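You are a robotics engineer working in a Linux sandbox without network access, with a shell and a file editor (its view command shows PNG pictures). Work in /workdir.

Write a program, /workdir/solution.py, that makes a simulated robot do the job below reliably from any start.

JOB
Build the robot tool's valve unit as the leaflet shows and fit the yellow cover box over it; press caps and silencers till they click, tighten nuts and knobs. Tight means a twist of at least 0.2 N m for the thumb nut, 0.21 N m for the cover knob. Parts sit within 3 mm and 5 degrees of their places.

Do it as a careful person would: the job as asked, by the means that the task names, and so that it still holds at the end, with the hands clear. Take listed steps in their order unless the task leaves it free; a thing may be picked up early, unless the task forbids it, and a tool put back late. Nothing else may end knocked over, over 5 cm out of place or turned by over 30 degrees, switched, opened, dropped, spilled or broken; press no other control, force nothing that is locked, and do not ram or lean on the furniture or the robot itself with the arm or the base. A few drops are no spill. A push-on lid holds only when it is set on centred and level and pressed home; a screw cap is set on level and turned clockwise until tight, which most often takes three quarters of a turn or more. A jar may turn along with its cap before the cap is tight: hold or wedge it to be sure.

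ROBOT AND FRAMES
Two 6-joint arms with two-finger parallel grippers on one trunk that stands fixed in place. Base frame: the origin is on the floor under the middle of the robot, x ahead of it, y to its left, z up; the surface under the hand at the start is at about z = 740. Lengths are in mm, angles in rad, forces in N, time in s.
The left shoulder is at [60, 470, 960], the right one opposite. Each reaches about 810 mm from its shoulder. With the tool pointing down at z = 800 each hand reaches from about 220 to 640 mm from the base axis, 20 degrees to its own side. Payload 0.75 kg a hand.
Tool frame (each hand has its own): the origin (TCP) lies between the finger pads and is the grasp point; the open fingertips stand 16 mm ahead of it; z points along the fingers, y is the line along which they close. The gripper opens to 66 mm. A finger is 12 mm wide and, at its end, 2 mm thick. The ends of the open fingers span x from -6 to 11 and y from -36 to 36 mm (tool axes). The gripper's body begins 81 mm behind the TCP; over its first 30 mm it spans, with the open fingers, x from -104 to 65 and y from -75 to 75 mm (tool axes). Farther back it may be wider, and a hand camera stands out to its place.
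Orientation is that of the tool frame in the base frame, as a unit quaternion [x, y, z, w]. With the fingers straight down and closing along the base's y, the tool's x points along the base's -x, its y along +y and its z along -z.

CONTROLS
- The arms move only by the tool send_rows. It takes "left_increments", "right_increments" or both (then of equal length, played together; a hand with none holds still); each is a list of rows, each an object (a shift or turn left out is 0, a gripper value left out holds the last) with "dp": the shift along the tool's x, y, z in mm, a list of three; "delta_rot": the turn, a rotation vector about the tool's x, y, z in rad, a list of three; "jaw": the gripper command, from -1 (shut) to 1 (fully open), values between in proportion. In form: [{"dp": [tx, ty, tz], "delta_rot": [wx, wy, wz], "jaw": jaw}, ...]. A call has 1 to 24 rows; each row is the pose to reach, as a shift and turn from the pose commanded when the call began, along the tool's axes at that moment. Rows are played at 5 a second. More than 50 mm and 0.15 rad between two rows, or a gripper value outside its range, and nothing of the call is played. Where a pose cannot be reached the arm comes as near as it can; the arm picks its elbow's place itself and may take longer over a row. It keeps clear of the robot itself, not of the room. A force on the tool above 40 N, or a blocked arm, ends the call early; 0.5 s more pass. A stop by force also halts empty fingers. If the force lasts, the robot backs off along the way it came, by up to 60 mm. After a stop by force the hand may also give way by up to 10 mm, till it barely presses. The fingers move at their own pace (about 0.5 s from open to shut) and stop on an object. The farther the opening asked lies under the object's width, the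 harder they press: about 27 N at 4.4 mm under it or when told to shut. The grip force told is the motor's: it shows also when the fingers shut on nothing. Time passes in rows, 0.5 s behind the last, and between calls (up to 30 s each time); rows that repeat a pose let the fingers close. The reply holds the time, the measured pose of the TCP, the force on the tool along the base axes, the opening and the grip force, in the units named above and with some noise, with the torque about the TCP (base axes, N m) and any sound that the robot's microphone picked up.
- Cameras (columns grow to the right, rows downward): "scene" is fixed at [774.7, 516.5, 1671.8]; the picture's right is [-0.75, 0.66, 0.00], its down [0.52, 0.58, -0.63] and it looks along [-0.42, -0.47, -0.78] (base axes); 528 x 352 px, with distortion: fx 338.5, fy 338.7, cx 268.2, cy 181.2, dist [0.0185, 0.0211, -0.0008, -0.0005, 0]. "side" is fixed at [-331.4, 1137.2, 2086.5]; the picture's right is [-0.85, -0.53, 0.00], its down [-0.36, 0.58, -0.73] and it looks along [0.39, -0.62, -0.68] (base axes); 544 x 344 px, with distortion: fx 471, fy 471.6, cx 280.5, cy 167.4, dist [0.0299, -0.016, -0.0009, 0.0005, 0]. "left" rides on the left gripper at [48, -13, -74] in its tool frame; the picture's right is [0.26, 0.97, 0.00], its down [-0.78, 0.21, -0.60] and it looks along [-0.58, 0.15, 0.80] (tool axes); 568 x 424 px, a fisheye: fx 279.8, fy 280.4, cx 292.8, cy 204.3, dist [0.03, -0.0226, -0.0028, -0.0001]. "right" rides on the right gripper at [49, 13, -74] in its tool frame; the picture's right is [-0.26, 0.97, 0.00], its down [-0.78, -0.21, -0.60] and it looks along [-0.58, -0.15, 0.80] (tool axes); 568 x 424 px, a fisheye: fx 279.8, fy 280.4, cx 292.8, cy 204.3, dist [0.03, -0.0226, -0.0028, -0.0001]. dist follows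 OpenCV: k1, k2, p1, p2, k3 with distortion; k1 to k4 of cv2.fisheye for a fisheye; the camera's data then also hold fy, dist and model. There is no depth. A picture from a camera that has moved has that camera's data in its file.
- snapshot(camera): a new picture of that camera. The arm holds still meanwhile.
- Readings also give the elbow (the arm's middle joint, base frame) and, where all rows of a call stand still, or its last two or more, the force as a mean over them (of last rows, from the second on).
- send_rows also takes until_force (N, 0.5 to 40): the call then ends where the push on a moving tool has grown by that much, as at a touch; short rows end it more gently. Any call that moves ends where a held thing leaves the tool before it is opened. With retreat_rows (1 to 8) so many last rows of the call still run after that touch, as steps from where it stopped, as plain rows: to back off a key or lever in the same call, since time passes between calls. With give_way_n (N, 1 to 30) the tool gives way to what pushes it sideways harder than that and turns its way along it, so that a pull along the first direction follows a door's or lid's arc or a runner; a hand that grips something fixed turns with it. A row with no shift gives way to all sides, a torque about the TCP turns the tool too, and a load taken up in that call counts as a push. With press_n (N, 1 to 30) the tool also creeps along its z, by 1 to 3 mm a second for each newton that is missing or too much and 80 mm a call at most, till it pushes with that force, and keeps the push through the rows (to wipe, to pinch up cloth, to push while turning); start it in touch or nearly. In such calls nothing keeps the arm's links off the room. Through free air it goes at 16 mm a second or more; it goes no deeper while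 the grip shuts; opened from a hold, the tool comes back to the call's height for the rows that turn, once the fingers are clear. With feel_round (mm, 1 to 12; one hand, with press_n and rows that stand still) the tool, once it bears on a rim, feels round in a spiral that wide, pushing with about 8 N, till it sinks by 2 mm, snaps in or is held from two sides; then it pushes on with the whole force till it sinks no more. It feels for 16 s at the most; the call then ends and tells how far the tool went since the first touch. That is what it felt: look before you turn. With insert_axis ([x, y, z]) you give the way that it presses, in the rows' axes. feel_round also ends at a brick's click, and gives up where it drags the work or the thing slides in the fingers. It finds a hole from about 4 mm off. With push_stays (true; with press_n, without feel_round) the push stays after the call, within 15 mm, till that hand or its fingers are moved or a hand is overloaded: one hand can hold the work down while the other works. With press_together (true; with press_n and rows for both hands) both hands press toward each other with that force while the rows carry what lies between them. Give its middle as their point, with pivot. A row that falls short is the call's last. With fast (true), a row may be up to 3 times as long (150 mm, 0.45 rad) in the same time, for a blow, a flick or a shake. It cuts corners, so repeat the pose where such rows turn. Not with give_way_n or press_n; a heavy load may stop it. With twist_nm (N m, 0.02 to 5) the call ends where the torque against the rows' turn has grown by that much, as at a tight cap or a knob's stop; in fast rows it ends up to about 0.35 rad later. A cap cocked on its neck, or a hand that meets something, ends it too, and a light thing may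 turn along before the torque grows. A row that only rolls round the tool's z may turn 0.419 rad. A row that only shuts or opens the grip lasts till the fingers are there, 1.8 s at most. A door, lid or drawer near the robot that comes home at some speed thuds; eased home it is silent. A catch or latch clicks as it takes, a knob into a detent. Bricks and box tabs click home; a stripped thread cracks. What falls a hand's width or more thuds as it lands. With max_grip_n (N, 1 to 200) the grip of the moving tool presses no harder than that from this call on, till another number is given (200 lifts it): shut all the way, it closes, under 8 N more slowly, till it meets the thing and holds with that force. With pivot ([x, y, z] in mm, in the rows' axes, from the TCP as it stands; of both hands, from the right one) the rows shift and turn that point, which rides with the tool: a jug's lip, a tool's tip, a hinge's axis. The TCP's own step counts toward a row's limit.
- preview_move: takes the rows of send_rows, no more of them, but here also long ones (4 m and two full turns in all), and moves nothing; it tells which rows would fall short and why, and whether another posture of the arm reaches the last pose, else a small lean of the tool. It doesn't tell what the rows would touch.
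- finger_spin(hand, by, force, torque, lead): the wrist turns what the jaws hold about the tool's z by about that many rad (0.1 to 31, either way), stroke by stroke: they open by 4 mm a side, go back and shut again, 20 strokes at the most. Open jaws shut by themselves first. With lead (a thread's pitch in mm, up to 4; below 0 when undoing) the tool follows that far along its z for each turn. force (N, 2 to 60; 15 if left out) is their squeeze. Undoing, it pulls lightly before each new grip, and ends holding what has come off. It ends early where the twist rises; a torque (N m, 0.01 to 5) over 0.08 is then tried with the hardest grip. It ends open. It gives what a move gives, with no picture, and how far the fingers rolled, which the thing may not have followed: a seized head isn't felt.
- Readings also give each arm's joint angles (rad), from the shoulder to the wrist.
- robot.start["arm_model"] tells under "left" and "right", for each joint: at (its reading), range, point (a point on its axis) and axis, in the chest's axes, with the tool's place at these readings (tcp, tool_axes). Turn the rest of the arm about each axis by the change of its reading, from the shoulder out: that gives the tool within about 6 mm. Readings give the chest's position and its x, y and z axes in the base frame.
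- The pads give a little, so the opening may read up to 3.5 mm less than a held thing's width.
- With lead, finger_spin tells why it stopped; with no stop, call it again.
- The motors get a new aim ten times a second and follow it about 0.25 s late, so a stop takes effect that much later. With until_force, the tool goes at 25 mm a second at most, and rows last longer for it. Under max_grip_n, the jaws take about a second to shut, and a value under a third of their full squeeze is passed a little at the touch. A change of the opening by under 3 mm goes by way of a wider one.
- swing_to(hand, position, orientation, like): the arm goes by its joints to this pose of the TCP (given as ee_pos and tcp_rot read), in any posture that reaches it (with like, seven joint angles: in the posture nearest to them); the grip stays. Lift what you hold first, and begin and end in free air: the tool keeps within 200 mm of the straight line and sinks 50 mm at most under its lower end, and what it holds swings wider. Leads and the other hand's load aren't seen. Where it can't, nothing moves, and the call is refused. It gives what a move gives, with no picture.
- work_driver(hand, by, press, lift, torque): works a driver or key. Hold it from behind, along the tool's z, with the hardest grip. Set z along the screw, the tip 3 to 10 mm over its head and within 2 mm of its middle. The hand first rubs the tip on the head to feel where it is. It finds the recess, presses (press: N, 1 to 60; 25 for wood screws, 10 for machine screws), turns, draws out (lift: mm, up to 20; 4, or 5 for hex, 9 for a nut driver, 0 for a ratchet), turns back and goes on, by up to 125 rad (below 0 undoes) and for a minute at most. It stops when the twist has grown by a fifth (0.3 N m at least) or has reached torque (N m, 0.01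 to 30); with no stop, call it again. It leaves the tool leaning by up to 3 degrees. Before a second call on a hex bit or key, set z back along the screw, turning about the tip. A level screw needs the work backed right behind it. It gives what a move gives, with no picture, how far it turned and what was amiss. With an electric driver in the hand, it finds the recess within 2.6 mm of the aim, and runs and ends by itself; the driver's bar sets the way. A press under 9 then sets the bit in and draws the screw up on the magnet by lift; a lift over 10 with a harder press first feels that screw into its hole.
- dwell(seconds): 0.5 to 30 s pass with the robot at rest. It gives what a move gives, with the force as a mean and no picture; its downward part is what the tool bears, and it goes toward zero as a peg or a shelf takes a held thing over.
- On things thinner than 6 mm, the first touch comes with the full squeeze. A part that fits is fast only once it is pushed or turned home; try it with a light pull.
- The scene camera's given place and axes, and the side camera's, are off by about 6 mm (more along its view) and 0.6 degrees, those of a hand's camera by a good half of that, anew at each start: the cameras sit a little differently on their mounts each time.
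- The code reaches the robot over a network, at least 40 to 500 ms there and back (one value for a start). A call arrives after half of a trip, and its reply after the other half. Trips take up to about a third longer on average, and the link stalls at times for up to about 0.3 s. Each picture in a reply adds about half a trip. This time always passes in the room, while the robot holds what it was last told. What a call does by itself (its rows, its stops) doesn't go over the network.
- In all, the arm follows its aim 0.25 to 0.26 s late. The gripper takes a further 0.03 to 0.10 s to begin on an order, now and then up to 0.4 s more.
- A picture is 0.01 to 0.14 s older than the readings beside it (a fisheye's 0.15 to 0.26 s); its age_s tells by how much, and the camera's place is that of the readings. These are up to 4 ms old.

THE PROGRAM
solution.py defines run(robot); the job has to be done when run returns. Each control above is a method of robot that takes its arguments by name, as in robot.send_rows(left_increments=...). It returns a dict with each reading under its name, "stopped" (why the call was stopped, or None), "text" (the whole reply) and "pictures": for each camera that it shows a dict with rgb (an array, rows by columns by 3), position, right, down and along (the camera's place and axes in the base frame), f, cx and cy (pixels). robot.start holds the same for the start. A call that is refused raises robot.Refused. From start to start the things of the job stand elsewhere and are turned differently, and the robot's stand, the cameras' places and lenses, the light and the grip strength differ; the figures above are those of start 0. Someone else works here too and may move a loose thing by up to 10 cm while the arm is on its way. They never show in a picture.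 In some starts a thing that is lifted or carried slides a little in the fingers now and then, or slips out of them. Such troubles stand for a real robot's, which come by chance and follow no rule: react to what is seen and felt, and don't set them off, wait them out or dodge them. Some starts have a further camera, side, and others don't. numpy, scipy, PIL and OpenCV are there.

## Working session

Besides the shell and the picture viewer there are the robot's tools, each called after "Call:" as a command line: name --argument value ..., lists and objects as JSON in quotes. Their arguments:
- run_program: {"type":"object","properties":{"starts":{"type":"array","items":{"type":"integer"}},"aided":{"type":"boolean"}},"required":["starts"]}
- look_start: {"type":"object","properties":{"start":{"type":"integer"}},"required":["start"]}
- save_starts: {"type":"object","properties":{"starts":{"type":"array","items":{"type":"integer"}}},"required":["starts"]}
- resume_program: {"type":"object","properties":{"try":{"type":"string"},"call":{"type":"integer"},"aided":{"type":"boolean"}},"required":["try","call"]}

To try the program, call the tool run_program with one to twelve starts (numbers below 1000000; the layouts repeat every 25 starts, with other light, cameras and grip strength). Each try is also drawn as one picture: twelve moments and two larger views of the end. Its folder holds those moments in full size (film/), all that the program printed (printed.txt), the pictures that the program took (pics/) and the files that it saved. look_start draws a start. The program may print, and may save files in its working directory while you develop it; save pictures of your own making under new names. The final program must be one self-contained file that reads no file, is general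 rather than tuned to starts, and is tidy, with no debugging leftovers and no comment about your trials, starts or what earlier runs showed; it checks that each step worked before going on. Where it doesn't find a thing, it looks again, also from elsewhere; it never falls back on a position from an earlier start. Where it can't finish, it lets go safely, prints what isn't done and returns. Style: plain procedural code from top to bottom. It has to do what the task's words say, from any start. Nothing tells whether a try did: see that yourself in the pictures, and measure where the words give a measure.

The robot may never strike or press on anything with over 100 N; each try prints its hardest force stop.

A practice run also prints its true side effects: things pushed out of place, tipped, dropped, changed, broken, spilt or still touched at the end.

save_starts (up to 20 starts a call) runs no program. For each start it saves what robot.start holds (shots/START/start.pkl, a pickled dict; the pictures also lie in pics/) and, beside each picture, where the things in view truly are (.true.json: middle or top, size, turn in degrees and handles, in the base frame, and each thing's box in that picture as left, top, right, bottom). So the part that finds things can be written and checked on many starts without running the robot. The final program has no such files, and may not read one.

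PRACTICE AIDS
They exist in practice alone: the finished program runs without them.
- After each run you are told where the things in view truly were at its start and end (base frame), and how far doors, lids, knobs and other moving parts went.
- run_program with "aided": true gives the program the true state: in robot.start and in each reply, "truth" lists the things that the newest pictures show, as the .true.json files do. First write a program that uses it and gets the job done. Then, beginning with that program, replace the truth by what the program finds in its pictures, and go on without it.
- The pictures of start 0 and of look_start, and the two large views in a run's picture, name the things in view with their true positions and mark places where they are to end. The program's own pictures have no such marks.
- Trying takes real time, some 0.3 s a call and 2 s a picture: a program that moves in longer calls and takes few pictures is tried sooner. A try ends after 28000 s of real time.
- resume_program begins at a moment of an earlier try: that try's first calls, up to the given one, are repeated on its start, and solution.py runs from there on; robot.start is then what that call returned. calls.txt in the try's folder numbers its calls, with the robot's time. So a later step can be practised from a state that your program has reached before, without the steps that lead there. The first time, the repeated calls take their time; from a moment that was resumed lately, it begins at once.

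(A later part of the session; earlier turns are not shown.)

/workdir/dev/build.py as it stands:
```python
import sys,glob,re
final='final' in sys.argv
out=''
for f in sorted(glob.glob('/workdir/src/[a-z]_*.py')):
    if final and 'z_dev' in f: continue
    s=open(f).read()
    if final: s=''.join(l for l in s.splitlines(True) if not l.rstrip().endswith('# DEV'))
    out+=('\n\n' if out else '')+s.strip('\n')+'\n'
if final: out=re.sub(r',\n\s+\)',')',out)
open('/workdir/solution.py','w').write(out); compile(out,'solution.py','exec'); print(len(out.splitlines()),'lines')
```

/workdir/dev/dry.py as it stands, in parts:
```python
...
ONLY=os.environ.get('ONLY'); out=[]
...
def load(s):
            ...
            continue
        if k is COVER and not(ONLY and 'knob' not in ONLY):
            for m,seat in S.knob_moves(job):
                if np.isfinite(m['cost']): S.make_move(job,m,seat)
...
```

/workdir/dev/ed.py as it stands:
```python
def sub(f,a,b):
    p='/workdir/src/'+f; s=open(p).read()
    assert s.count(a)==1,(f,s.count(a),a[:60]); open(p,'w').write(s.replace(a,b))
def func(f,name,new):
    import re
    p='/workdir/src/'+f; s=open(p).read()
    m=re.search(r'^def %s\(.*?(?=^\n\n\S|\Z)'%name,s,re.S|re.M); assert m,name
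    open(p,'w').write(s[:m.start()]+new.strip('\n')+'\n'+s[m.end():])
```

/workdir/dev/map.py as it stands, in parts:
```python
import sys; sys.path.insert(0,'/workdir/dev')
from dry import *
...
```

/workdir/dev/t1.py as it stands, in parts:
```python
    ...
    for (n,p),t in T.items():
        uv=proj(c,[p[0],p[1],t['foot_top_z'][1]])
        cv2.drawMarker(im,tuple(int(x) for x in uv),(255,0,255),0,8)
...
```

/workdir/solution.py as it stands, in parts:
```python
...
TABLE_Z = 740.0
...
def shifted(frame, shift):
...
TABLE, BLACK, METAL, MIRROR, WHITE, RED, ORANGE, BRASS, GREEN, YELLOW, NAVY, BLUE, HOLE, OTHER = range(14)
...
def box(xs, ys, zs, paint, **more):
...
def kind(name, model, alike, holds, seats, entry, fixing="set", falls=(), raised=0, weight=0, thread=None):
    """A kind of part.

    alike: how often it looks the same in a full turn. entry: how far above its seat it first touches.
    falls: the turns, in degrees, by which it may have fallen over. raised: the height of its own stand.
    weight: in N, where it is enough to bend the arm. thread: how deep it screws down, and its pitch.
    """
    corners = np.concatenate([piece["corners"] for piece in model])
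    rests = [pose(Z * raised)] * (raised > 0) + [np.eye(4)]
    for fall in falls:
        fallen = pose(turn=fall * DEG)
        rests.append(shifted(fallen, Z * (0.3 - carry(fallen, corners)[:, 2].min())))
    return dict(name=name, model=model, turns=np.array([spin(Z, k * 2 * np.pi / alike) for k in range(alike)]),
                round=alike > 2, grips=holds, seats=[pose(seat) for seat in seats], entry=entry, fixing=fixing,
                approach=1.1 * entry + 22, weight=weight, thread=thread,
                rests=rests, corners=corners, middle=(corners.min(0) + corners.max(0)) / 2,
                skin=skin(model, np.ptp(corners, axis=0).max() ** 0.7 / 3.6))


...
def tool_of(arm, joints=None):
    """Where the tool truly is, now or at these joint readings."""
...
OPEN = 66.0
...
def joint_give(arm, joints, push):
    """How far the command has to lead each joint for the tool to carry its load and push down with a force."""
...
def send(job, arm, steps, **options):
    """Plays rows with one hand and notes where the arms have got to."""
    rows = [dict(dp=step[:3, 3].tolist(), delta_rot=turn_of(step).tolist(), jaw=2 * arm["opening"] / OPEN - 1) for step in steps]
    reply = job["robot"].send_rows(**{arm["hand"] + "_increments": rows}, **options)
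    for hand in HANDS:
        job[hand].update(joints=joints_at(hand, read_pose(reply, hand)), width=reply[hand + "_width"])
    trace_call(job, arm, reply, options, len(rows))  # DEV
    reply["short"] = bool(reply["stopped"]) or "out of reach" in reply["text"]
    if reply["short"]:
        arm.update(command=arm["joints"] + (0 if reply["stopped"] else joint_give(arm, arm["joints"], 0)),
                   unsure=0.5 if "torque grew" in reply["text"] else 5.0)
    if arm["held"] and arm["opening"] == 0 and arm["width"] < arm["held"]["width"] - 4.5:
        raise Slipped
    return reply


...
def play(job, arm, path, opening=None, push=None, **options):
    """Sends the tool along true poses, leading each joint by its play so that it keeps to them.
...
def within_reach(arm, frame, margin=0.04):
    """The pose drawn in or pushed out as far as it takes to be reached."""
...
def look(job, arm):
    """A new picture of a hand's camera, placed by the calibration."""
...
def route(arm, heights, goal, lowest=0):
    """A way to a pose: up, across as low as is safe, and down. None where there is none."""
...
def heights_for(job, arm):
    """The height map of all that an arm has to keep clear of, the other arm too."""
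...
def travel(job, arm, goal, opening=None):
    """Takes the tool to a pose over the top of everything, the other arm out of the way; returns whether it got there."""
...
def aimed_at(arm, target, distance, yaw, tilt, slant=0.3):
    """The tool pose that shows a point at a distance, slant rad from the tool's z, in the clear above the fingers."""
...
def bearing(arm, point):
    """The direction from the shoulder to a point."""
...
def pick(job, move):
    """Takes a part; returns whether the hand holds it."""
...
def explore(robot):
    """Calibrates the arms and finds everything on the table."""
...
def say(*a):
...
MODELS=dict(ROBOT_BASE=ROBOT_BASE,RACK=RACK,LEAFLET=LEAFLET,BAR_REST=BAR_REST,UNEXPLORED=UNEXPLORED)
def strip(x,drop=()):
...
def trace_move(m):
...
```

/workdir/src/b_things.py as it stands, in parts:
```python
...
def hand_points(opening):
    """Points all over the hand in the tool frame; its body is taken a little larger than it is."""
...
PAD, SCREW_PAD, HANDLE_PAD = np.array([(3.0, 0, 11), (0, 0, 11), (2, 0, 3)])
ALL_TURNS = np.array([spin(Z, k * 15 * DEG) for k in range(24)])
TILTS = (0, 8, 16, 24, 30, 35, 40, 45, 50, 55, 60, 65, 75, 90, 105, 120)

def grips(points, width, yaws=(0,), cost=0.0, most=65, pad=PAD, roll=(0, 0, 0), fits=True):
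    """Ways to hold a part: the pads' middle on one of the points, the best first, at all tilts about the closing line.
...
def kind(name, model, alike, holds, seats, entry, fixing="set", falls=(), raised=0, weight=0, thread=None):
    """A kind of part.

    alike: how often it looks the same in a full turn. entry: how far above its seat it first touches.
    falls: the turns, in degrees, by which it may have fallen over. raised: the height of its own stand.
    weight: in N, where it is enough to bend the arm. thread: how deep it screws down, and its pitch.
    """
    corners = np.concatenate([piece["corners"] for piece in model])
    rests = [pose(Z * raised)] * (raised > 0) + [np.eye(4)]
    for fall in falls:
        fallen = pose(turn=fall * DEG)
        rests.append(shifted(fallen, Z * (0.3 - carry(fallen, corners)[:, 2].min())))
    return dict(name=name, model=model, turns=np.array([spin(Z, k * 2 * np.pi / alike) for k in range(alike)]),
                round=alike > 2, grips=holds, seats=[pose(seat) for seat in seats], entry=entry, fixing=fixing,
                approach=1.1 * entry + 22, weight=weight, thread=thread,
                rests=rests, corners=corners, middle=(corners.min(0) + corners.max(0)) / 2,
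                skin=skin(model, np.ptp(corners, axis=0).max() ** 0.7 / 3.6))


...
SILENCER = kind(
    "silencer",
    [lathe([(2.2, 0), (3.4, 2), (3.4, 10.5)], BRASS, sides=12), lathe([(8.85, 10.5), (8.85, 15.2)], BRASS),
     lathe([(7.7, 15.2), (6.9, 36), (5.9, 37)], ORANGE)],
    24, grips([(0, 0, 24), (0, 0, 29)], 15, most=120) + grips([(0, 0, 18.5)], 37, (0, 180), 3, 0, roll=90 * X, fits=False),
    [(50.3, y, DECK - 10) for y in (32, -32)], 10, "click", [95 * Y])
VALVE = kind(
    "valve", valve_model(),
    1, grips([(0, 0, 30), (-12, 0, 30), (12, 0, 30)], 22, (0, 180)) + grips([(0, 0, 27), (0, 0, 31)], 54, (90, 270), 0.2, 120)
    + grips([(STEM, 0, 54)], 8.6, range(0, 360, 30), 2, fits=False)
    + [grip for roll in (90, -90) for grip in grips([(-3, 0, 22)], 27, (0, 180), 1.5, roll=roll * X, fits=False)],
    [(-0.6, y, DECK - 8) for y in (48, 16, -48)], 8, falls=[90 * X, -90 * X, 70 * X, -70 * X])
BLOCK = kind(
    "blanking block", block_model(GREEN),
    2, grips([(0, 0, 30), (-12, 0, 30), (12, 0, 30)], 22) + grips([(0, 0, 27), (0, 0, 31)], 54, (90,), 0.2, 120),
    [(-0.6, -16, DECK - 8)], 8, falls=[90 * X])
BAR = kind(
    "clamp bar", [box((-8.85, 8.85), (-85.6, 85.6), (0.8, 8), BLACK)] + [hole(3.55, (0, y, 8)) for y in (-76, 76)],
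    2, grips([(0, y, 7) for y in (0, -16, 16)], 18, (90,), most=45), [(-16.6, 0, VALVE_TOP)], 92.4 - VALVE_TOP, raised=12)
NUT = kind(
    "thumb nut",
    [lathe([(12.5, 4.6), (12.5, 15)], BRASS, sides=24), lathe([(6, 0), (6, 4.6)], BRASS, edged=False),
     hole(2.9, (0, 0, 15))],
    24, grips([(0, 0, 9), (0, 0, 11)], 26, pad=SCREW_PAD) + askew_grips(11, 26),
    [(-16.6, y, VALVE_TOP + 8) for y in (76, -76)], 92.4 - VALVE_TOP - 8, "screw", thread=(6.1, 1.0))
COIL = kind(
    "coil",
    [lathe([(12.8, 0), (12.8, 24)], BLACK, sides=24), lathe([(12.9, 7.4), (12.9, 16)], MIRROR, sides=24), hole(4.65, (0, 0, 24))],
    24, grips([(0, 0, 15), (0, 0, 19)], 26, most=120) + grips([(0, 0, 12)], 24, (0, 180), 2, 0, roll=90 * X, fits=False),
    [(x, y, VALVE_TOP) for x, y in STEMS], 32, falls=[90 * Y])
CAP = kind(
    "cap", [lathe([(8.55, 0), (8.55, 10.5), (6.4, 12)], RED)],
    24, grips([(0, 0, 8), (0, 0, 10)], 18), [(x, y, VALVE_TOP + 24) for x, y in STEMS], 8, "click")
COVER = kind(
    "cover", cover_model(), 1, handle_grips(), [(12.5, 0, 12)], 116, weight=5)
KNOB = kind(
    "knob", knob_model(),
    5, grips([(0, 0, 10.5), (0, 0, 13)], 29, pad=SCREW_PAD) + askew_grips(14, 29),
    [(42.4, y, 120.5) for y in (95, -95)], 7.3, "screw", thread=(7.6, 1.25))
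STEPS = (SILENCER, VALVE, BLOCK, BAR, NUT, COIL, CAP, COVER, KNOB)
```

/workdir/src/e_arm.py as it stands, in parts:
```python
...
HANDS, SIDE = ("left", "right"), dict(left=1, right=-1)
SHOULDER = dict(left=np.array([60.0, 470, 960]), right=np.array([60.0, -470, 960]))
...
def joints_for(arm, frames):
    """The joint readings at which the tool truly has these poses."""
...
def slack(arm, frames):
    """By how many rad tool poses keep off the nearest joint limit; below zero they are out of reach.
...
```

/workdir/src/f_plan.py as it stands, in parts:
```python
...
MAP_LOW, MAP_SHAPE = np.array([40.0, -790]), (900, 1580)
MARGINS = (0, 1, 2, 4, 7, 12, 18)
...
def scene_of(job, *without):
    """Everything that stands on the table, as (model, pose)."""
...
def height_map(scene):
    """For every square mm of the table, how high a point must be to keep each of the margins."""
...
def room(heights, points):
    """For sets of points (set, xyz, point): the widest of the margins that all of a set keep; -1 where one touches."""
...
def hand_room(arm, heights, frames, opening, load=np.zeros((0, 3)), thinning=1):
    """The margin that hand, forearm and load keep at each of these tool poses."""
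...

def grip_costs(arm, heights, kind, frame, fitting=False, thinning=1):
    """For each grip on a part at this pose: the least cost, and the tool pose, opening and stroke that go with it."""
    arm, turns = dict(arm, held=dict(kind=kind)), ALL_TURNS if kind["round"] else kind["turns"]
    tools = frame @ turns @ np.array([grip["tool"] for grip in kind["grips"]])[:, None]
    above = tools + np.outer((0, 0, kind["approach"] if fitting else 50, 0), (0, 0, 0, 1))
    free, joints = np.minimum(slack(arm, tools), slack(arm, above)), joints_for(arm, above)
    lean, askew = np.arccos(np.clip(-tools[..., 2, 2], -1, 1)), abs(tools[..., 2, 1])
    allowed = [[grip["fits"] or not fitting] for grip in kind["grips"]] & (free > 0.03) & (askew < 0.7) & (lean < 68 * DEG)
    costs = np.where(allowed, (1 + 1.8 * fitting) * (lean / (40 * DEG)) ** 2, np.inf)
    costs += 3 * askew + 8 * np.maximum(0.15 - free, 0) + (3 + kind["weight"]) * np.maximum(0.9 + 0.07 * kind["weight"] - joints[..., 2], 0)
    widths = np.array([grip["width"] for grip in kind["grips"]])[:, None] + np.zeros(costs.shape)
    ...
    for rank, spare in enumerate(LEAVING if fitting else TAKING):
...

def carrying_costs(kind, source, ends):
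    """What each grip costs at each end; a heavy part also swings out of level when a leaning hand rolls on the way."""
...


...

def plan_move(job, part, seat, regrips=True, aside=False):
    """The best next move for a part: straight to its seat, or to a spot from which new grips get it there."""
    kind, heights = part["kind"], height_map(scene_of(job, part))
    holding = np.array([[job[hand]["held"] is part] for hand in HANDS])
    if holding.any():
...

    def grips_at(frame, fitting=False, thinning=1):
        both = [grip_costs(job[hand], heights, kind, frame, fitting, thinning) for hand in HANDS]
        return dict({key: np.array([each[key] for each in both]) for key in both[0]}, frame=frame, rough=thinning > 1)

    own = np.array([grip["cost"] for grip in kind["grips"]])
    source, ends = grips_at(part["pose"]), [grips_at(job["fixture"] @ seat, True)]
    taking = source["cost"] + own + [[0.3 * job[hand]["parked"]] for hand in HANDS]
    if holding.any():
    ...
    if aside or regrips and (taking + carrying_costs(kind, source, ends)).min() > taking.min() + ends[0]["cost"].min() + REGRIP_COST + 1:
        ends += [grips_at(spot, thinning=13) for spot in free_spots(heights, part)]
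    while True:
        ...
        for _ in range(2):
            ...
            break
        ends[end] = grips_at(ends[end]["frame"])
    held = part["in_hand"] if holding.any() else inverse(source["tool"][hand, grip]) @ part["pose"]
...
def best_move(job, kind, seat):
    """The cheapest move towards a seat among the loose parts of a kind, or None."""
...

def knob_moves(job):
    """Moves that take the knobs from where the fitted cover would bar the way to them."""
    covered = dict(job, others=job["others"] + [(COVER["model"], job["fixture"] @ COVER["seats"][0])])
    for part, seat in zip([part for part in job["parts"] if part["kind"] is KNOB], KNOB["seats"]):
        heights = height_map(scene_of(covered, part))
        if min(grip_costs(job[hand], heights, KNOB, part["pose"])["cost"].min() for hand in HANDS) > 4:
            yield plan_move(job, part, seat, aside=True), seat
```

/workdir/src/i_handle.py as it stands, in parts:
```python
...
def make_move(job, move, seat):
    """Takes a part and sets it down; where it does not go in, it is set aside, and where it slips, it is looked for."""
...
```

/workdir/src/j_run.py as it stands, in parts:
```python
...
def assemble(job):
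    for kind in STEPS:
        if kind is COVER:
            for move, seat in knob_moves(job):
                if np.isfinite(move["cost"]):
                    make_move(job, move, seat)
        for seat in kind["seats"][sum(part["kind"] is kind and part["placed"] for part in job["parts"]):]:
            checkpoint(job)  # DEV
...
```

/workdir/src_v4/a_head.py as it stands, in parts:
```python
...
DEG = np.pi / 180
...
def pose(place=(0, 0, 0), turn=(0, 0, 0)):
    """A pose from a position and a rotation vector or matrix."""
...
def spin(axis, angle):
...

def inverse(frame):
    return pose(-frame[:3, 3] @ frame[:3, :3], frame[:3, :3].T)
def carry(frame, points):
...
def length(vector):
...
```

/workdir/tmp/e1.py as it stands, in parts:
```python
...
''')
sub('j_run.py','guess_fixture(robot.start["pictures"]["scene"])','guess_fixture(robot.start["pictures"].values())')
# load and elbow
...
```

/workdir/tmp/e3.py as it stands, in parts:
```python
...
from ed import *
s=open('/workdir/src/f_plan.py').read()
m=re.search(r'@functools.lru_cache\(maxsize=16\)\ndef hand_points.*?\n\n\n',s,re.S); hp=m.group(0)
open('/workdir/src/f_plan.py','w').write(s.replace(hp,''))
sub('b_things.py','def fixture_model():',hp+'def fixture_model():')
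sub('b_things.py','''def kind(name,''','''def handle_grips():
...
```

View /workdir/tmp/a.png

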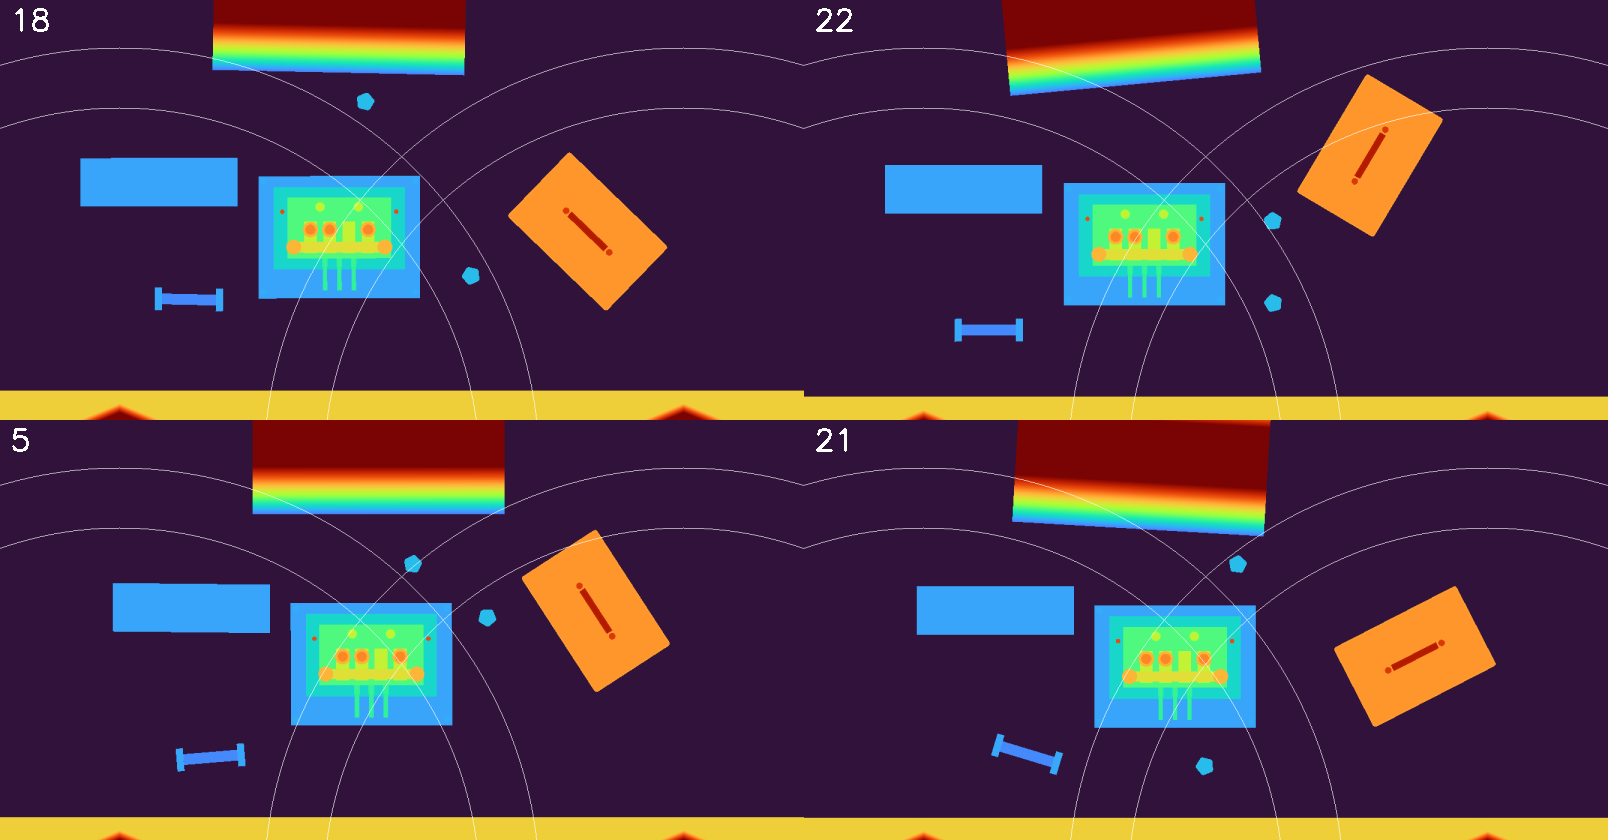

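```bash
cd /workdir; cat > tmp/e4.py <<'E'
import sys,re; sys.path.insert(0,'/workdir/dev')
from ed import *
sub('f_plan.py','''def plan_move(job, part, seat, regrips=True, aside=False):
    """The best next move for a part: straight to its seat, or to a spot from which new grips get it there."""
    kind, heights = part["kind"], height_map(scene_of(job, part))
''','''def plan_move(job, part, seat, regrips=True, aside=False, coming=()):
    """The best next move for a part: straight to its seat, or to a spot from which new grips get it there.

    coming: what will stand on the table before the part is taken again.
    """
    kind, heights = part["kind"], height_map(scene_of(job, part))
''')
sub('f_plan.py','''    source, ends = grips_at(part["pose"]), [grips_at(job["fixture"] @ seat, True)]
''','''    source = grips_at(part["pose"])
    heights = np.maximum(heights, height_map(coming)) if coming else heights
    ends = [grips_at(job["fixture"] @ seat, True)]
''')
func('f_plan.py','knob_moves','''
def knob_moves(job):
    """Moves that take the knobs out of the cover's way, and from where the fitted cover would bar the way to them."""
    cover = best_move(dict(job, parts=[part for part in job["parts"] if part["kind"] is not KNOB]), COVER, COVER["seats"][0])
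    fitted = [(COVER["model"], job["fixture"] @ COVER["seats"][0])]
    halt = [(COVER["model"], cover["seat"])] if cover else []
    for part, seat in zip([part for part in job["parts"] if part["kind"] is KNOB], KNOB["seats"]):
        heights = height_map(scene_of(job, part) + fitted)
        barred = min(grip_costs(job[hand], heights, KNOB, part["pose"])["cost"].min() for hand in HANDS) > 4
        if barred or room(height_map(halt), carry(part["pose"], KNOB["corners"]).T[None])[0] < MARGINS[-1]:
            yield plan_move(job, part, seat, aside=True, coming=fitted + halt), seat
''')
E
python tmp/e4.py && python dev/build.py
(ONLY=cover,knob python dev/dry.py 0 1 2 3 4 5 6 7 8 9 10 11 > tmp/o1 &  ONLY=cover,knob python dev/dry.py 12 13 14 15 17 18 19 20 21 22 23 24 >tmp/o2; wait); cat tmp/o1 tmp/o2 | cut -c1-290
```

```text
1902 lines
0 [383. -50.] | knob r8>8@230,60(9.3) | knob r0>0@250,-240(7.8) | over r30>30(3.0) | knob l0>0s315(2.8) | knob r0>0s315(2.6) elbow 1.15 14s
1 [436.  97.] | knob r0>0@250,70(8.2) | knob r16>16@469,-100(15.8) | over r0>0@270,-170(13.5) | over l50>50(8.4) | knob l0>0s315(2.2) | knob r24>24s90(9.5) elbow 1.02 17s
2 [383.  51.] | knob r0>0@230,0(8.6) | knob r0>0@240,-130(8.2) | over r0>0@440,-230(13.5) | over r42>42(8.2) | knob l0>0s315(2.5) | knob r0>0s315(2.9) elbow 1.06 19s
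3 [428.   0.] | knob r0>0@240,0(8.4) | knob r0>0@260,-70(8.4) | over r0>0@429,-290(12.8) | over r37>37(7.6) | knob l0>0s300(2.5) | knob r0>0s300(3.0) elbow 1.00 17s
4 [440.   1.] | knob r0>0@250,10(8.5) | knob r0>0@270,-60(8.5) | over r0>0@440,-280(13.5) | over r42>42(8.1) | knob l0>0s300(2.7) | knob r0>0s315(3.2) elbow 1.06 16s
5 [433.  50.] | knob r40>40@240,120(11.4) | knob r8>8@420,-149(12.3) | over r50>50(16.5) | knob l0>0s315(2.3) | knob r24>24s135(7.0) elbow 1.06 19s
6 [433. 102.] | knob l0>0@250,140(7.9) | knob r16>16@290,60(15.2) | over r0>0@269,-160(12.6) | over l45>45(7.5) | knob l0>0s315(2.2) | knob l24>24s105(8.4) elbow 1.03 17s
7 [ 383. -153.] | knob r0>0@240,30(8.1) | knob r35>35@330,49(10.2) | over r8>8(1.0) | knob r0>0s315(2.3) | knob r8>8s300(2.5) elbow 1.19 12s
8 [431. -51.] NOASIDE | knob l46>46@240,-120(20.2) | over r35>35(6.1) | knob l24>24s135(6.9) FAILED knob elbow 1.00 12s
9 [ 437. -101.] | knob r8>8@250,-50(14.7) | knob r35>35@270,-119(10.2) | over r0>0@320,-380(9.0) | over r21>21(3.5) | knob r30>30s120(9.0) | knob r0>0s300(2.3) elbow 1.11 21s
10 [430.   1.] | knob r0>0@240,0(8.4) | knob r35>35@260,-70(10.6) | over r0>0@430,-279(12.8) | over r37>37(7.4) | knob l0>0s315(2.6) | knob r0>0s300(2.9) elbow 1.01 18s
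11 [ 431. -201.] | knob r0>0@370,0(8.1) | knob r8>8@300,-20(8.3) | over r8>8(1.2) | knob r0>0s300(2.4) | knob r0>0s315(2.2) elbow 1.05 12s
12 [428. 103.] | knob r8>8@239,20(9.5) | knob r8>8@260,90(14.9) | over r0>0@269,-160(12.7) | over l45>45(7.6) | knob l0>0s315(2.2) | knob l24>24s105(8.3) elbow 1.02 18s
13 [482. 103.] NOASIDE | knob r35>35@529,-99(19.3) | over r0>0@269,-40(11.0) | over l33>33(6.2) | knob r8>8@290,-30(7.9) | knob l0>0s300(2.6) FAILED knob elbow 1.12 15s
14 [430.   1.] | knob l40>40@239,120(12.2) | knob r16>16@270,-170(9.0) | over r0>0@449,-280(12.7) | over r37>37(7.3) | knob l0>0s300(2.8) | knob r0>0s300(2.8) elbow 1.03 17s
15 [434. -49.] | knob r8>8@249,-49(12.4) | knob r0>0@250,-190(7.7) | over r28>28(6.7) | knob l16>16s135(6.1) | knob r0>0s300(2.6) elbow 1.02 15s
17 [429.  -2.] | knob r0>0@240,30(8.3) | knob r0>0@240,-60(8.0) | over r0>0@310,-340(12.6) | over r37>37(7.2) | knob l0>0s300(2.6) | knob r0>0s300(2.8) elbow 1.04 18s
18 [444. 104.] | knob r8>8@259,80(8.3) | knob l50>50@280,249(20.1) | over r0>0@280,-160(13.1) | over l45>45(7.9) | knob l0>0s300(2.3) | knob l30>30s105(9.3) elbow 1.02 17s
19 [432. 100.] | knob l24>24@290,40(9.7) | knob l40>40@239,100(17.4) | over r30>30@270,-170(20.7) | over r0>0@270,-170(13.8) | over l50>50(8.6) | knob l0>0s300(2.4) | knob l24>24s105(8.4) elbow 1.00 25s
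20 [380.   0.] | knob l35>35@320,200(10.6) | knob r0>0@240,-240(8.2) | over r0>0@390,-290(10.6) | over r33>33(5.1) | knob l8>8s300(2.5) | knob r0>0s300(2.7) elbow 1.11 15s
21 [429.  51.] | knob r35>35@240,130(10.3) | knob r0>0@530,-150(12.0) | over r0>0@270,-210(17.7) | over l60>60(12.7) | knob l0>0s300(2.4) | knob r8>8s120(6.7) elbow 1.04 19s
22 [432. 102.] | knob r8>8@250,80(8.2) | knob r8>8@290,39(14.2) | over r16>16@270,-159(17.4) | over l45>45(7.5) | knob l0>0s300(2.3) | knob l24>24s105(8.3) elbow 1.03 21s
23 [434. -98.] | knob r8>8@290,-29(14.9) | knob r0>0@240,30(7.9) | over r16>16(8.7) | knob l30>30s105(9.0) | knob r0>0s300(2.7) elbow 1.00 20s
24 [434. -50.] | knob r0>0@250,-110(11.9) | knob r8>8@249,-30(7.9) | over r0>0@320,-329(10.3) | over r33>33(4.9) | knob l16>16s135(6.1) | knob r0>0s315(2.5) elbow 1.14 20s
```

```bash
cd /workdir; python - <<'E'
import sys; sys.path.insert(0,'/workdir/dev')
from ed import *
sub('f_plan.py','carry(part["pose"], KNOB["corners"]).T[None])[0]','carry(part["pose"], KNOB["corners"] + 30 * Z).T[None])[0]')
E
python dev/build.py; K=7 python dev/map.py 8 13; cat > dev/t74.py <<'E'
import sys; sys.path.insert(0,'/workdir/dev')
from dry import *
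np.set_printoptions(precision=2,suppress=True,linewidth=170)
for s in map(int,sys.argv[1:]):
  for K in (0,5,7):
    job=load(s)
    for k in STEPS[:K]:
        for p,seat in zip([p for p in job['parts'] if p['kind'] is k],k['seats']): p.update(pose=job['fixture']@seat,placed=True)
    for p in job['parts']:
        if p['kind'] is KNOB:
            h=height_map(scene_of(job,p))
            print(s,K,p['pose'][:3,3],[ (S.grip_costs(job[hand],h,KNOB,p['pose'])['cost'].min().round(1),round(length((p['pose'][:3,3]-SHOULDER[hand])[:2]))) for hand in HANDS])
E
python dev/t74.py 8 13
```

```text
1902 lines
8 0 [553.21   1.39 740.  ] [(np.float64(inf), 680), (np.float64(3.2), 682)]
8 0 [610.15   3.4  740.  ] [(np.float64(8.9), 721), (np.float64(inf), 726)]
8 5 [553.21   1.39 740.  ] [(np.float64(inf), 680), (np.float64(inf), 682)]
8 5 [610.15   3.4  740.  ] [(np.float64(8.9), 721), (np.float64(9.1), 726)]
8 7 [553.21   1.39 740.  ] [(np.float64(inf), 680), (np.float64(inf), 682)]
8 7 [610.15   3.4  740.  ] [(np.float64(8.9), 721), (np.float64(9.1), 726)]
13 0 [648.84  55.78 740.  ] [(np.float64(inf), 720), (np.float64(inf), 789)]
13 0 [617.96 -73.54 740.  ] [(np.float64(inf), 779), (np.float64(1.0), 684)]
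13 5 [648.84  55.78 740.  ] [(np.float64(inf), 720), (np.float64(inf), 789)]
13 5 [617.96 -73.54 740.  ] [(np.float64(inf), 779), (np.float64(1.0), 684)]
13 7 [648.84  55.78 740.  ] [(np.float64(inf), 720), (np.float64(inf), 789)]
13 7 [617.96 -73.54 740.  ] [(np.float64(inf), 779), (np.float64(1.0), 684)]
```

View /workdir/tmp/a.png

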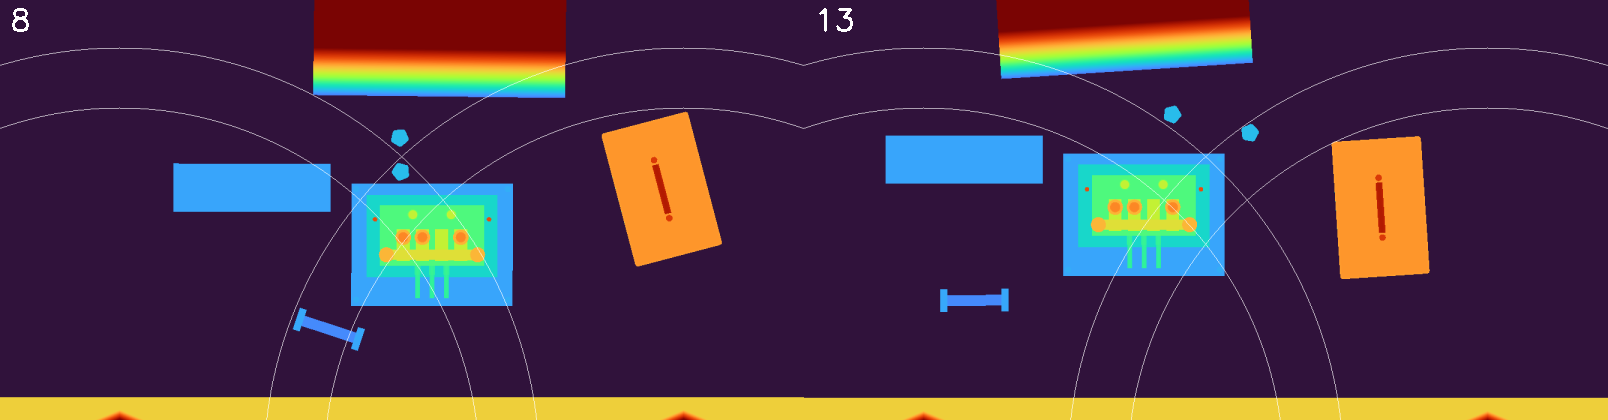

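```bash
cd /workdir; cat > dev/t75.py <<'E'
import sys; sys.path.insert(0,'/workdir/dev')
from dry import *
np.set_printoptions(precision=2,suppress=True,linewidth=170)
job=load(13); p=[p for p in job['parts'] if p['kind'] is KNOB][0]; h=height_map(scene_of(job,p)); arm=job['left']
print(arm['errors'][:6]/DEG, arm['errors'][12:15],[ (q['kind']['name'],q['pose'][:2,3].round()) for q in job['parts'] if length(q['pose'][:3,3]-p['pose'][:3,3])<150])
res=[]
for roll in range(-40,41,5):
  for g in grips([(0,0,14)],29,roll=roll*X,most=60):
    for yaw in range(0,360,5):
        T=p['pose']@spin(Z,yaw*DEG)@g['tool']; res.append((roll,round(np.degrees(np.arcsin(-(pose(turn=-roll*DEG*X)@g['tool'])[0,2]))),yaw,T))
Ts=np.array([r[3] for r in res]); sl=slack(arm,Ts); ok=np.nonzero(sl>0)[0]; print(len(ok))
m=hand_room(arm,h,Ts[ok],38)
print(np.unique(m,return_counts=True))
P=hand_points(38); out=[]
for i in ok:
    W=carry(Ts[i],P); c=np.round(W[:,:2]-MAP_LOW).astype(int); d=W[:,2]-740-h[0][c[:,0],c[:,1]]/4
    out.append((d.min(),i,P[d.argmin()],W[d.argmin()]))
for d,i,q,w in sorted(out,key=lambda o:-o[0])[:14]: print('%.1f'%d,res[i][:3],'slack %.2f'%sl[i],joints_for(arm,Ts[i]),q,w)
E
python dev/t75.py
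```

```text
[-1.23  0.74 -0.24  4.34  0.8  -0.5 ] [ 0.93 -2.08 -1.07] [('valve', array([642., 143.])), ('knob', array([649.,  56.])), ('knob', array([618., -74.]))]
1550
(array([-1.,  0.,  2.]), array([1547,    1,    2]))
1.9 (-15, -35, 5) slack 0.00 [-0.58  1.22  0.62 -0.14  0.63 -0.33] [ 8.2 20.2 16. ] [652.8   73.07 741.93]
1.9 (-15, -35, 10) slack 0.00 [-0.6   1.22  0.62 -0.03  0.62 -0.5 ] [ 8.2 20.2 16. ] [651.28  73.35 741.93]
0.4 (-20, -35, 10) slack 0.03 [-0.57  1.19  0.7  -0.17  0.55 -0.42] [ 8.2 20.2 16. ] [651.04  72.25 740.44]
-0.2 (15, -35, 325) slack 0.00 [-0.58  1.22  0.62 -0.13  0.62  0.52] [ 30.73 -79.   -77.  ] [532.87  68.51 787.82]
-0.2 (15, -35, 330) slack 0.00 [-0.6   1.22  0.62 -0.02  0.63  0.35] [ 30.73 -79.   -77.  ] [532.2   58.36 787.82]
-0.8 (-25, -30, 20) slack 0.01 [-0.57  1.21  0.65 -0.17  0.6  -0.61] [ 8.2 20.2 16. ] [647.48  71.23 739.18]
-2.1 (-20, -35, 5) slack 0.02 [-0.55  1.2   0.68 -0.29  0.57 -0.24] [ -0.86  54.47 -77.  ] [626.61 143.02 805.19]
-2.4 (10, -40, 325) slack 0.03 [-0.55  1.19  0.71 -0.37  0.54  0.7 ] [ 34.    36.69 -74.59] [630.18 137.34 805.32]
-3.3 (0, -45, 335) slack 0.06 [-0.54  1.16  0.81 -0.54  0.43  0.62] [ 34.    48.   -45.75] [642.18 133.94 772.21]
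-3.6 (-20, -35, 15) slack 0.03 [-0.59  1.19  0.7  -0.05  0.54 -0.61] [ 67.    28.   -85.75] [547.09 110.22 784.4 ]
-4.0 (0, -40, 345) slack 0.04 [-0.58  1.19  0.71 -0.15  0.53  0.1 ] [ 67.   -25.15 -81.91] [547.18 101.86 784.03]
-4.2 (-30, -24, 40) slack 0.01 [-0.6   1.22  0.63  0.01  0.62 -1.09] [ 67.    26.73 -72.  ] [546.4   73.7  783.76]
-4.7 (10, -40, 330) slack 0.04 [-0.57  1.18  0.74 -0.25  0.5   0.51] [ 34.    41.87 -70.78] [629.08 136.88 803.35]
-4.8 (-25, -30, 25) slack 0.01 [-0.59  1.21  0.66 -0.05  0.59 -0.78] [ 67.    28.   -78.25] [546.88  95.73 783.22]
```

```bash
cd /workdir; sed -i 's/^job=load(13); /job=load(13)\nfor k in STEPS[:int(sys.argv[1])]:\n    for p,seat in zip([p for p in job["parts"] if p["kind"] is k],k["seats"]): p.update(pose=job["fixture"]@seat,placed=True)\n/' dev/t75.py; python dev/t75.py 2 | cut -c1-140; python dev/t75.py 7 | cut -c1-140
```

```text
[-1.23  0.74 -0.24  4.34  0.8  -0.5 ] [ 0.93 -2.08 -1.07] [('silencer', array([532., 135.])), ('silencer', array([532.,  71.])), ('knob', ar
1550
(array([-1.,  0.,  1.,  2.]), array([1536,    6,    4,    4]))
6.8 (0, -45, 325) slack 0.01 [-0.49  1.21  0.7  -0.71  0.58  0.91] [ 8.2 20.2 16. ] [665.78  66.78 746.79]
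5.1 (-5, -40, 340) slack 0.01 [-0.54  1.21  0.66 -0.41  0.6   0.36] [ 8.2 20.2 16. ] [661.42  70.7  745.09]
3.4 (-10, -40, 345) slack 0.02 [-0.53  1.21  0.68 -0.44  0.58  0.28] [ 8.2 20.2 16. ] [659.55  71.06 743.43]
3.4 (-10, -45, 335) slack 0.01 [-0.49  1.21  0.72 -0.75  0.56  0.7 ] [ 8.2 20.2 16. ] [662.46  68.5  743.39]
1.8 (-15, -40, 350) slack 0.03 [-0.53  1.19  0.72 -0.49  0.54  0.2 ] [ 8.2 20.2 16. ] [657.65  71.1  741.84]
1.8 (0, -40, 340) slack 0.03 [-0.56  1.19  0.69 -0.27  0.55  0.29] [ 67.   -27.74 -89.45] [546.26 111.91 789.81]
1.8 (-15, -45, 340) slack 0.02 [-0.49  1.2   0.75 -0.79  0.53  0.62] [ 8.2 20.2 16. ] [660.63  68.9  741.81]
1.5 (-5, -45, 330) slack 0.01 [-0.49  1.21  0.7  -0.72  0.58  0.79] [ 67.   -26.73 -72.  ] [565.26 122.62 769.71]
1.0 (5, -45, 320) slack 0.01 [-0.49  1.21  0.71 -0.72  0.58  1.04] [ 32.   -75.24 -77.  ] [540.87  92.7  789.  ]
1.0 (10, -40, 320) slack 0.01 [-0.53  1.21  0.67 -0.47  0.59  0.86] [ 32.   -75.24 -77.  ] [539.17  87.36 788.97]
0.4 (-20, -35, 5) slack 0.02 [-0.55  1.2   0.68 -0.29  0.57 -0.24] [ 8.2 20.2 16. ] [652.46  72.   740.44]
0.4 (-20, -40, 350) slack 0.02 [-0.51  1.21  0.71 -0.64  0.57  0.29] [ 8.2 20.2 16. ] [657.05  70.15 740.35]
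0.4 (-20, -40, 355) slack 0.04 [-0.53  1.18  0.76 -0.55  0.49  0.15] [ 8.2 20.2 16. ] [655.76  70.81 740.35]
0.4 (0, -50, 320) slack 0.00 [-0.46  1.22  0.73 -0.96  0.59  1.21] [ 32.   -75.24 -77.  ] [542.3   97.2  788.35]
[-1.23  0.74 -0.24  4.34  0.8  -0.5 ] [ 0.93 -2.08 -1.07] [('silencer', array([532., 135.])), ('silencer', array([532.,  71.])), ('knob', ar
1550
(array([-1.,  0.,  1.,  2.]), array([1536,    6,    4,    4]))
6.8 (0, -45, 325) slack 0.01 [-0.49  1.21  0.7  -0.71  0.58  0.91] [ 8.2 20.2 16. ] [665.78  66.78 746.79]
5.1 (-5, -40, 340) slack 0.01 [-0.54  1.21  0.66 -0.41  0.6   0.36] [ 8.2 20.2 16. ] [661.42  70.7  745.09]
3.4 (-10, -40, 345) slack 0.02 [-0.53  1.21  0.68 -0.44  0.58  0.28] [ 8.2 20.2 16. ] [659.55  71.06 743.43]
3.4 (-10, -45, 335) slack 0.01 [-0.49  1.21  0.72 -0.75  0.56  0.7 ] [ 8.2 20.2 16. ] [662.46  68.5  743.39]
1.8 (-15, -40, 350) slack 0.03 [-0.53  1.19  0.72 -0.49  0.54  0.2 ] [ 8.2 20.2 16. ] [657.65  71.1  741.84]
1.8 (0, -40, 340) slack 0.03 [-0.56  1.19  0.69 -0.27  0.55  0.29] [ 67.   -27.74 -89.45] [546.26 111.91 789.81]
1.8 (-15, -45, 340) slack 0.02 [-0.49  1.2   0.75 -0.79  0.53  0.62] [ 8.2 20.2 16. ] [660.63  68.9  741.81]
1.5 (-5, -45, 330) slack 0.01 [-0.49  1.21  0.7  -0.72  0.58  0.79] [ 67.   -26.73 -72.  ] [565.26 122.62 769.71]
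1.0 (5, -45, 320) slack 0.01 [-0.49  1.21  0.71 -0.72  0.58  1.04] [ 32.   -75.24 -77.  ] [540.87  92.7  789.  ]
1.0 (10, -40, 320) slack 0.01 [-0.53  1.21  0.67 -0.47  0.59  0.86] [ 32.   -75.24 -77.  ] [539.17  87.36 788.97]
0.4 (-20, -35, 5) slack 0.02 [-0.55  1.2   0.68 -0.29  0.57 -0.24] [ 8.2 20.2 16. ] [652.46  72.   740.44]
0.4 (-20, -40, 350) slack 0.02 [-0.51  1.21  0.71 -0.64  0.57  0.29] [ 8.2 20.2 16. ] [657.05  70.15 740.35]
0.4 (-20, -40, 355) slack 0.04 [-0.53  1.18  0.76 -0.55  0.49  0.15] [ 8.2 20.2 16. ] [655.76  70.81 740.35]
0.4 (0, -50, 320) slack 0.00 [-0.46  1.22  0.73 -0.96  0.59  1.21] [ 32.   -75.24 -77.  ] [542.3   97.2  788.35]
```

```bash
cd /workdir; cat > tmp/e5.py <<'E'
import sys,re; sys.path.insert(0,'/workdir/dev')
from ed import *
sub('b_things.py','''ALL_TURNS = np.array([spin(Z, k * 15 * DEG) for k in range(24)])
''','')
sub('f_plan.py','''def grip_costs(arm, heights, kind, frame, fitting=False, thinning=1):''','''def grip_costs(arm, heights, kind, frame, fitting=False, thinning=1, yaws=24):''')
sub('f_plan.py','''    arm, turns = dict(arm, held=dict(kind=kind)), ALL_TURNS if kind["round"] else kind["turns"]
''','''    arm, turns = dict(arm, held=dict(kind=kind)), turns_round(yaws) if kind["round"] else kind["turns"]
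''')
sub('b_things.py','turns=np.array([spin(Z, k * 2 * np.pi / alike) for k in range(alike)]),','turns=turns_round(alike),')
sub('a_head.py','''def inverse(frame):''','''def turns_round(count):
    return np.array([spin(Z, k * 2 * np.pi / count) for k in range(count)])


def inverse(frame):''')
sub('f_plan.py','(free > 0.03) & (askew','(free > 0.03 * fitting) & (askew')
sub('f_plan.py','8 * np.maximum(0.15 - free, 0)','8 * np.maximum(0.15 - free, 0) + 4 * (free < 0.03)')
sub('f_plan.py','''def carrying_costs(''','''def grips_at(job, heights, kind, frame, fitting=False, thinning=1):
    """grip_costs for both hands; where a round part is hard to get at, more finely."""
    for yaws in (24, 72):
        both = [grip_costs(job[hand], heights, kind, frame, fitting, thinning, yaws) for hand in HANDS]
        if min(each["cost"].min() for each in both) < 4 or thinning > 1 or fitting or not kind["round"]:
            break
    return dict({key: np.array([each[key] for each in both]) for key in both[0]}, frame=frame, rough=thinning > 1)


def carrying_costs(''')
sub('f_plan.py','''
    def grips_at(frame, fitting=False, thinning=1):
        both = [grip_costs(job[hand], heights, kind, frame, fitting, thinning) for hand in HANDS]
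        return dict({key: np.array([each[key] for each in both]) for key in both[0]}, frame=frame, rough=thinning > 1)

''','')
sub('f_plan.py','grips_at(part["pose"])','grips_at(job, heights, kind, part["pose"])')
sub('f_plan.py','grips_at(job["fixture"] @ seat, True)','grips_at(job, heights, kind, job["fixture"] @ seat, True)')
sub('f_plan.py','grips_at(spot, thinning=13)','grips_at(job, heights, kind, spot, thinning=13)')
sub('f_plan.py','grips_at(ends[end]["frame"])','grips_at(job, heights, kind, ends[end]["frame"])')
func('f_plan.py','knob_moves','''
def clearing_moves(job, kind):
    """Moves that take later parts out of this step's way, and from where this step's parts would bar the way to them."""
    later = [part for part in job["parts"] if any(part["kind"] is each for each in STEPS[STEPS.index(kind) + 1:])]
    fitted, halt = [(kind["model"], job["fixture"] @ seat) for seat in kind["seats"]], []
    if kind is COVER:
        move = best_move(dict(job, parts=[part for part in job["parts"] if part["kind"] is not KNOB]), kind, kind["seats"][0])
        halt = [(kind["model"], move["seat"])] if move else []
    for part in later:
        if length((part["pose"] - job["fixture"])[:2, 3]) < 270 or halt:
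            heights = height_map(scene_of(job, part))
            then = grips_at(job, np.maximum(heights, height_map(fitted)), part["kind"], part["pose"])["cost"].min()
            barred = then > 4 and then > grips_at(job, heights, part["kind"], part["pose"])["cost"].min() + 2
            if barred or room(height_map(halt), carry(part["pose"], part["kind"]["corners"] + 30 * Z).T[None])[0] < MARGINS[-1]:
                seat = part["kind"]["seats"][0]
                yield plan_move(job, part, seat, aside=True, coming=fitted + halt), seat
''')
sub('j_run.py','''        if kind is COVER:
            for move, seat in knob_moves(job):
                if np.isfinite(move["cost"]):
                    make_move(job, move, seat)
''','''        for move, seat in clearing_moves(job, kind):
            if np.isfinite(move["cost"]):
                make_move(job, move, seat)
''')
sub('f_plan.py','STEPS[STEPS.index(kind) + 1:])]','STEPS[kind["step"] + 1:])]')
sub('f_plan.py','''[part for part in job["parts"] if any(part["kind"] is each for each in STEPS[kind["step"] + 1:])]''','''[part for part in job["parts"] if NAMES.index(part["kind"]["name"]) > NAMES.index(kind["name"])]''')
sub('b_things.py','''STEPS = (SILENCER, VALVE, BLOCK, BAR, NUT, COIL, CAP, COVER, KNOB)''','''STEPS = (SILENCER, VALVE, BLOCK, BAR, NUT, COIL, CAP, COVER, KNOB)
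NAMES = [each["name"] for each in STEPS]''')
s=open('/workdir/src/z_dev.py').read().replace('NAMES','TRUE_NAMES'); open('/workdir/src/z_dev.py','w').write(s)
s=open('/workdir/dev/dry.py').read().replace('''if k is COVER and not(ONLY and 'knob' not in ONLY):''','''if not ONLY or k is COVER:''').replace('S.knob_moves(job)','S.clearing_moves(job,k)'); open('/workdir/dev/dry.py','w').write(s)
E
python tmp/e5.py && python dev/build.py
(python dev/dry.py 0 1 2 3 4 5 6 7 8 9 10 11 > tmp/o1 &  python dev/dry.py 12 13 14 15 17 18 19 20 21 22 23 24 >tmp/o2; wait); cat tmp/o1 tmp/o2 | cut -c1-420
```

```text
1914 lines
Still running in the background as job /tmp/bash_jobs.1000/e1c75ff6ab83 (pid 8961).
```

```bash
cd /workdir; cat > dev/drop_test.py <<'E'

# ---- drop test (aided): drops every part on its way and records how it lands
import random
_send=send
def run(robot):
    job=explore(robot); rnd=random.Random(int(job['fixture'][0,3]*100)); os.makedirs('d',exist_ok=True)
    snap=robot.snapshot; last={}
    class R:
        def __getattr__(s,k): return getattr(robot,k)
        def snapshot(s,**k):
            r=snap(**k); last['truth']=r.get('truth'); return r
        def send_rows(s,**k):
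            if last.get('drop') is not None:
                rows=[v for n,v in k.items() if n.endswith('increments')][0]
                i=min(int(last['drop']*len(rows)),len(rows)-3)
                for row in rows[i:]: row['jaw']=1.0
                del rows[i+3:]; last['drop']=None; last['done']=True
            return robot.send_rows(**k)
    job['robot']=R()
    order=[p for p in job['parts'] if p['kind'] is not COVER]; rnd.shuffle(order)
    for n,part in enumerate(order):
        kind=part['kind']; seat=rnd.choice(kind['seats'])
        move=plan_move(job,part,seat)
        if not np.isfinite(move['cost']): continue
        trace_move(move); arm=move['arm']
        try:
            if not pick(job,move): continue
            goal=shifted(move['seat']@inverse(part['in_hand']),Z*(kind['approach'] if move['final'] else 26))
            path=route(arm,heights_for(job,arm),goal)
            if path is None: path=[tool_of(arm)]*4
            last['drop']=rnd.uniform(0,0.75); play(job,arm,(path+path[-1:]*3)[:24])
        except Slipped: pass
        arm['command']=arm['joints']+joint_give(arm,arm['joints'],0); arm['unsure']=5.0
        at=(tool_of(arm)@part['in_hand'])[:3,3]; arm['held']=None; arm['opening']=OPEN
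        job['parts']=[p for p in job['parts'] if p is not part]
        job['robot'].snapshot(camera='scene'); pics=[]; seen=list(last['truth'] or [])
        target=np.r_[at[:2],TABLE_Z]; t=None
        for yaw,dist,tilt in ((0,330,0),(-0.6,330,0),(0.6,330,0),(0,150,5),(0.9,150,15)):
            if dist<200 and t is None: break
            if travel(job,arm,within_reach(arm,aimed_at(arm,target,dist,bearing(arm,target)+yaw,tilt*DEG)),OPEN):
                pics.append(look(job,arm)['n']); seen=list(last['truth'] or [])+seen
            new=[x for x in seen if TRUE_NAMES.get(x['name']) is kind and all(length(carry(p['pose'],kind['middle'])-x['centre'])>9 for p in job['parts'] if p['kind'] is kind) and all(length(np.subtract(c,x['centre']))>9 for c in last.get('old',[]))]
            if new and yaw>0: t=new[0]; target=np.array(t['centre'])
        say('DROP',kind['name'],'at',at.round(),'->',t and (t['centre'],t['tilt'],t['yaw'],t['foot_top_z']),'rel',t and (np.array(t['centre'])-job['fixture'][:3,3]).round(),pics)
        pickle.dump(dict(kind=kind['name'],at=at,truth=t,pics=pics,job=strip(job,('sights','log')),hand=arm['hand']),open('d/%02d.pkl'%n,'wb'))
        if t:
            last.setdefault('old',[]).append(t['centre']); r=max(t['size'])/2
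            MODELS['X%d'%n]=[box((-r,r),(-r,r),(-30,t['foot_top_z'][1]-t['centre'][2]),OTHER)] if kind is not BAR else [box((-20,20),(-20,20),(-30,10),OTHER)]
            job['others'].append((MODELS['X%d'%n],pose(t['centre'])))
E
cat > dev/build_with.sh <<'E'
#!/bin/bash
cd /workdir; python dev/build.py; cat $1 >> solution.py
E
chmod +x dev/build_with.sh
```

```text
(no output)
```

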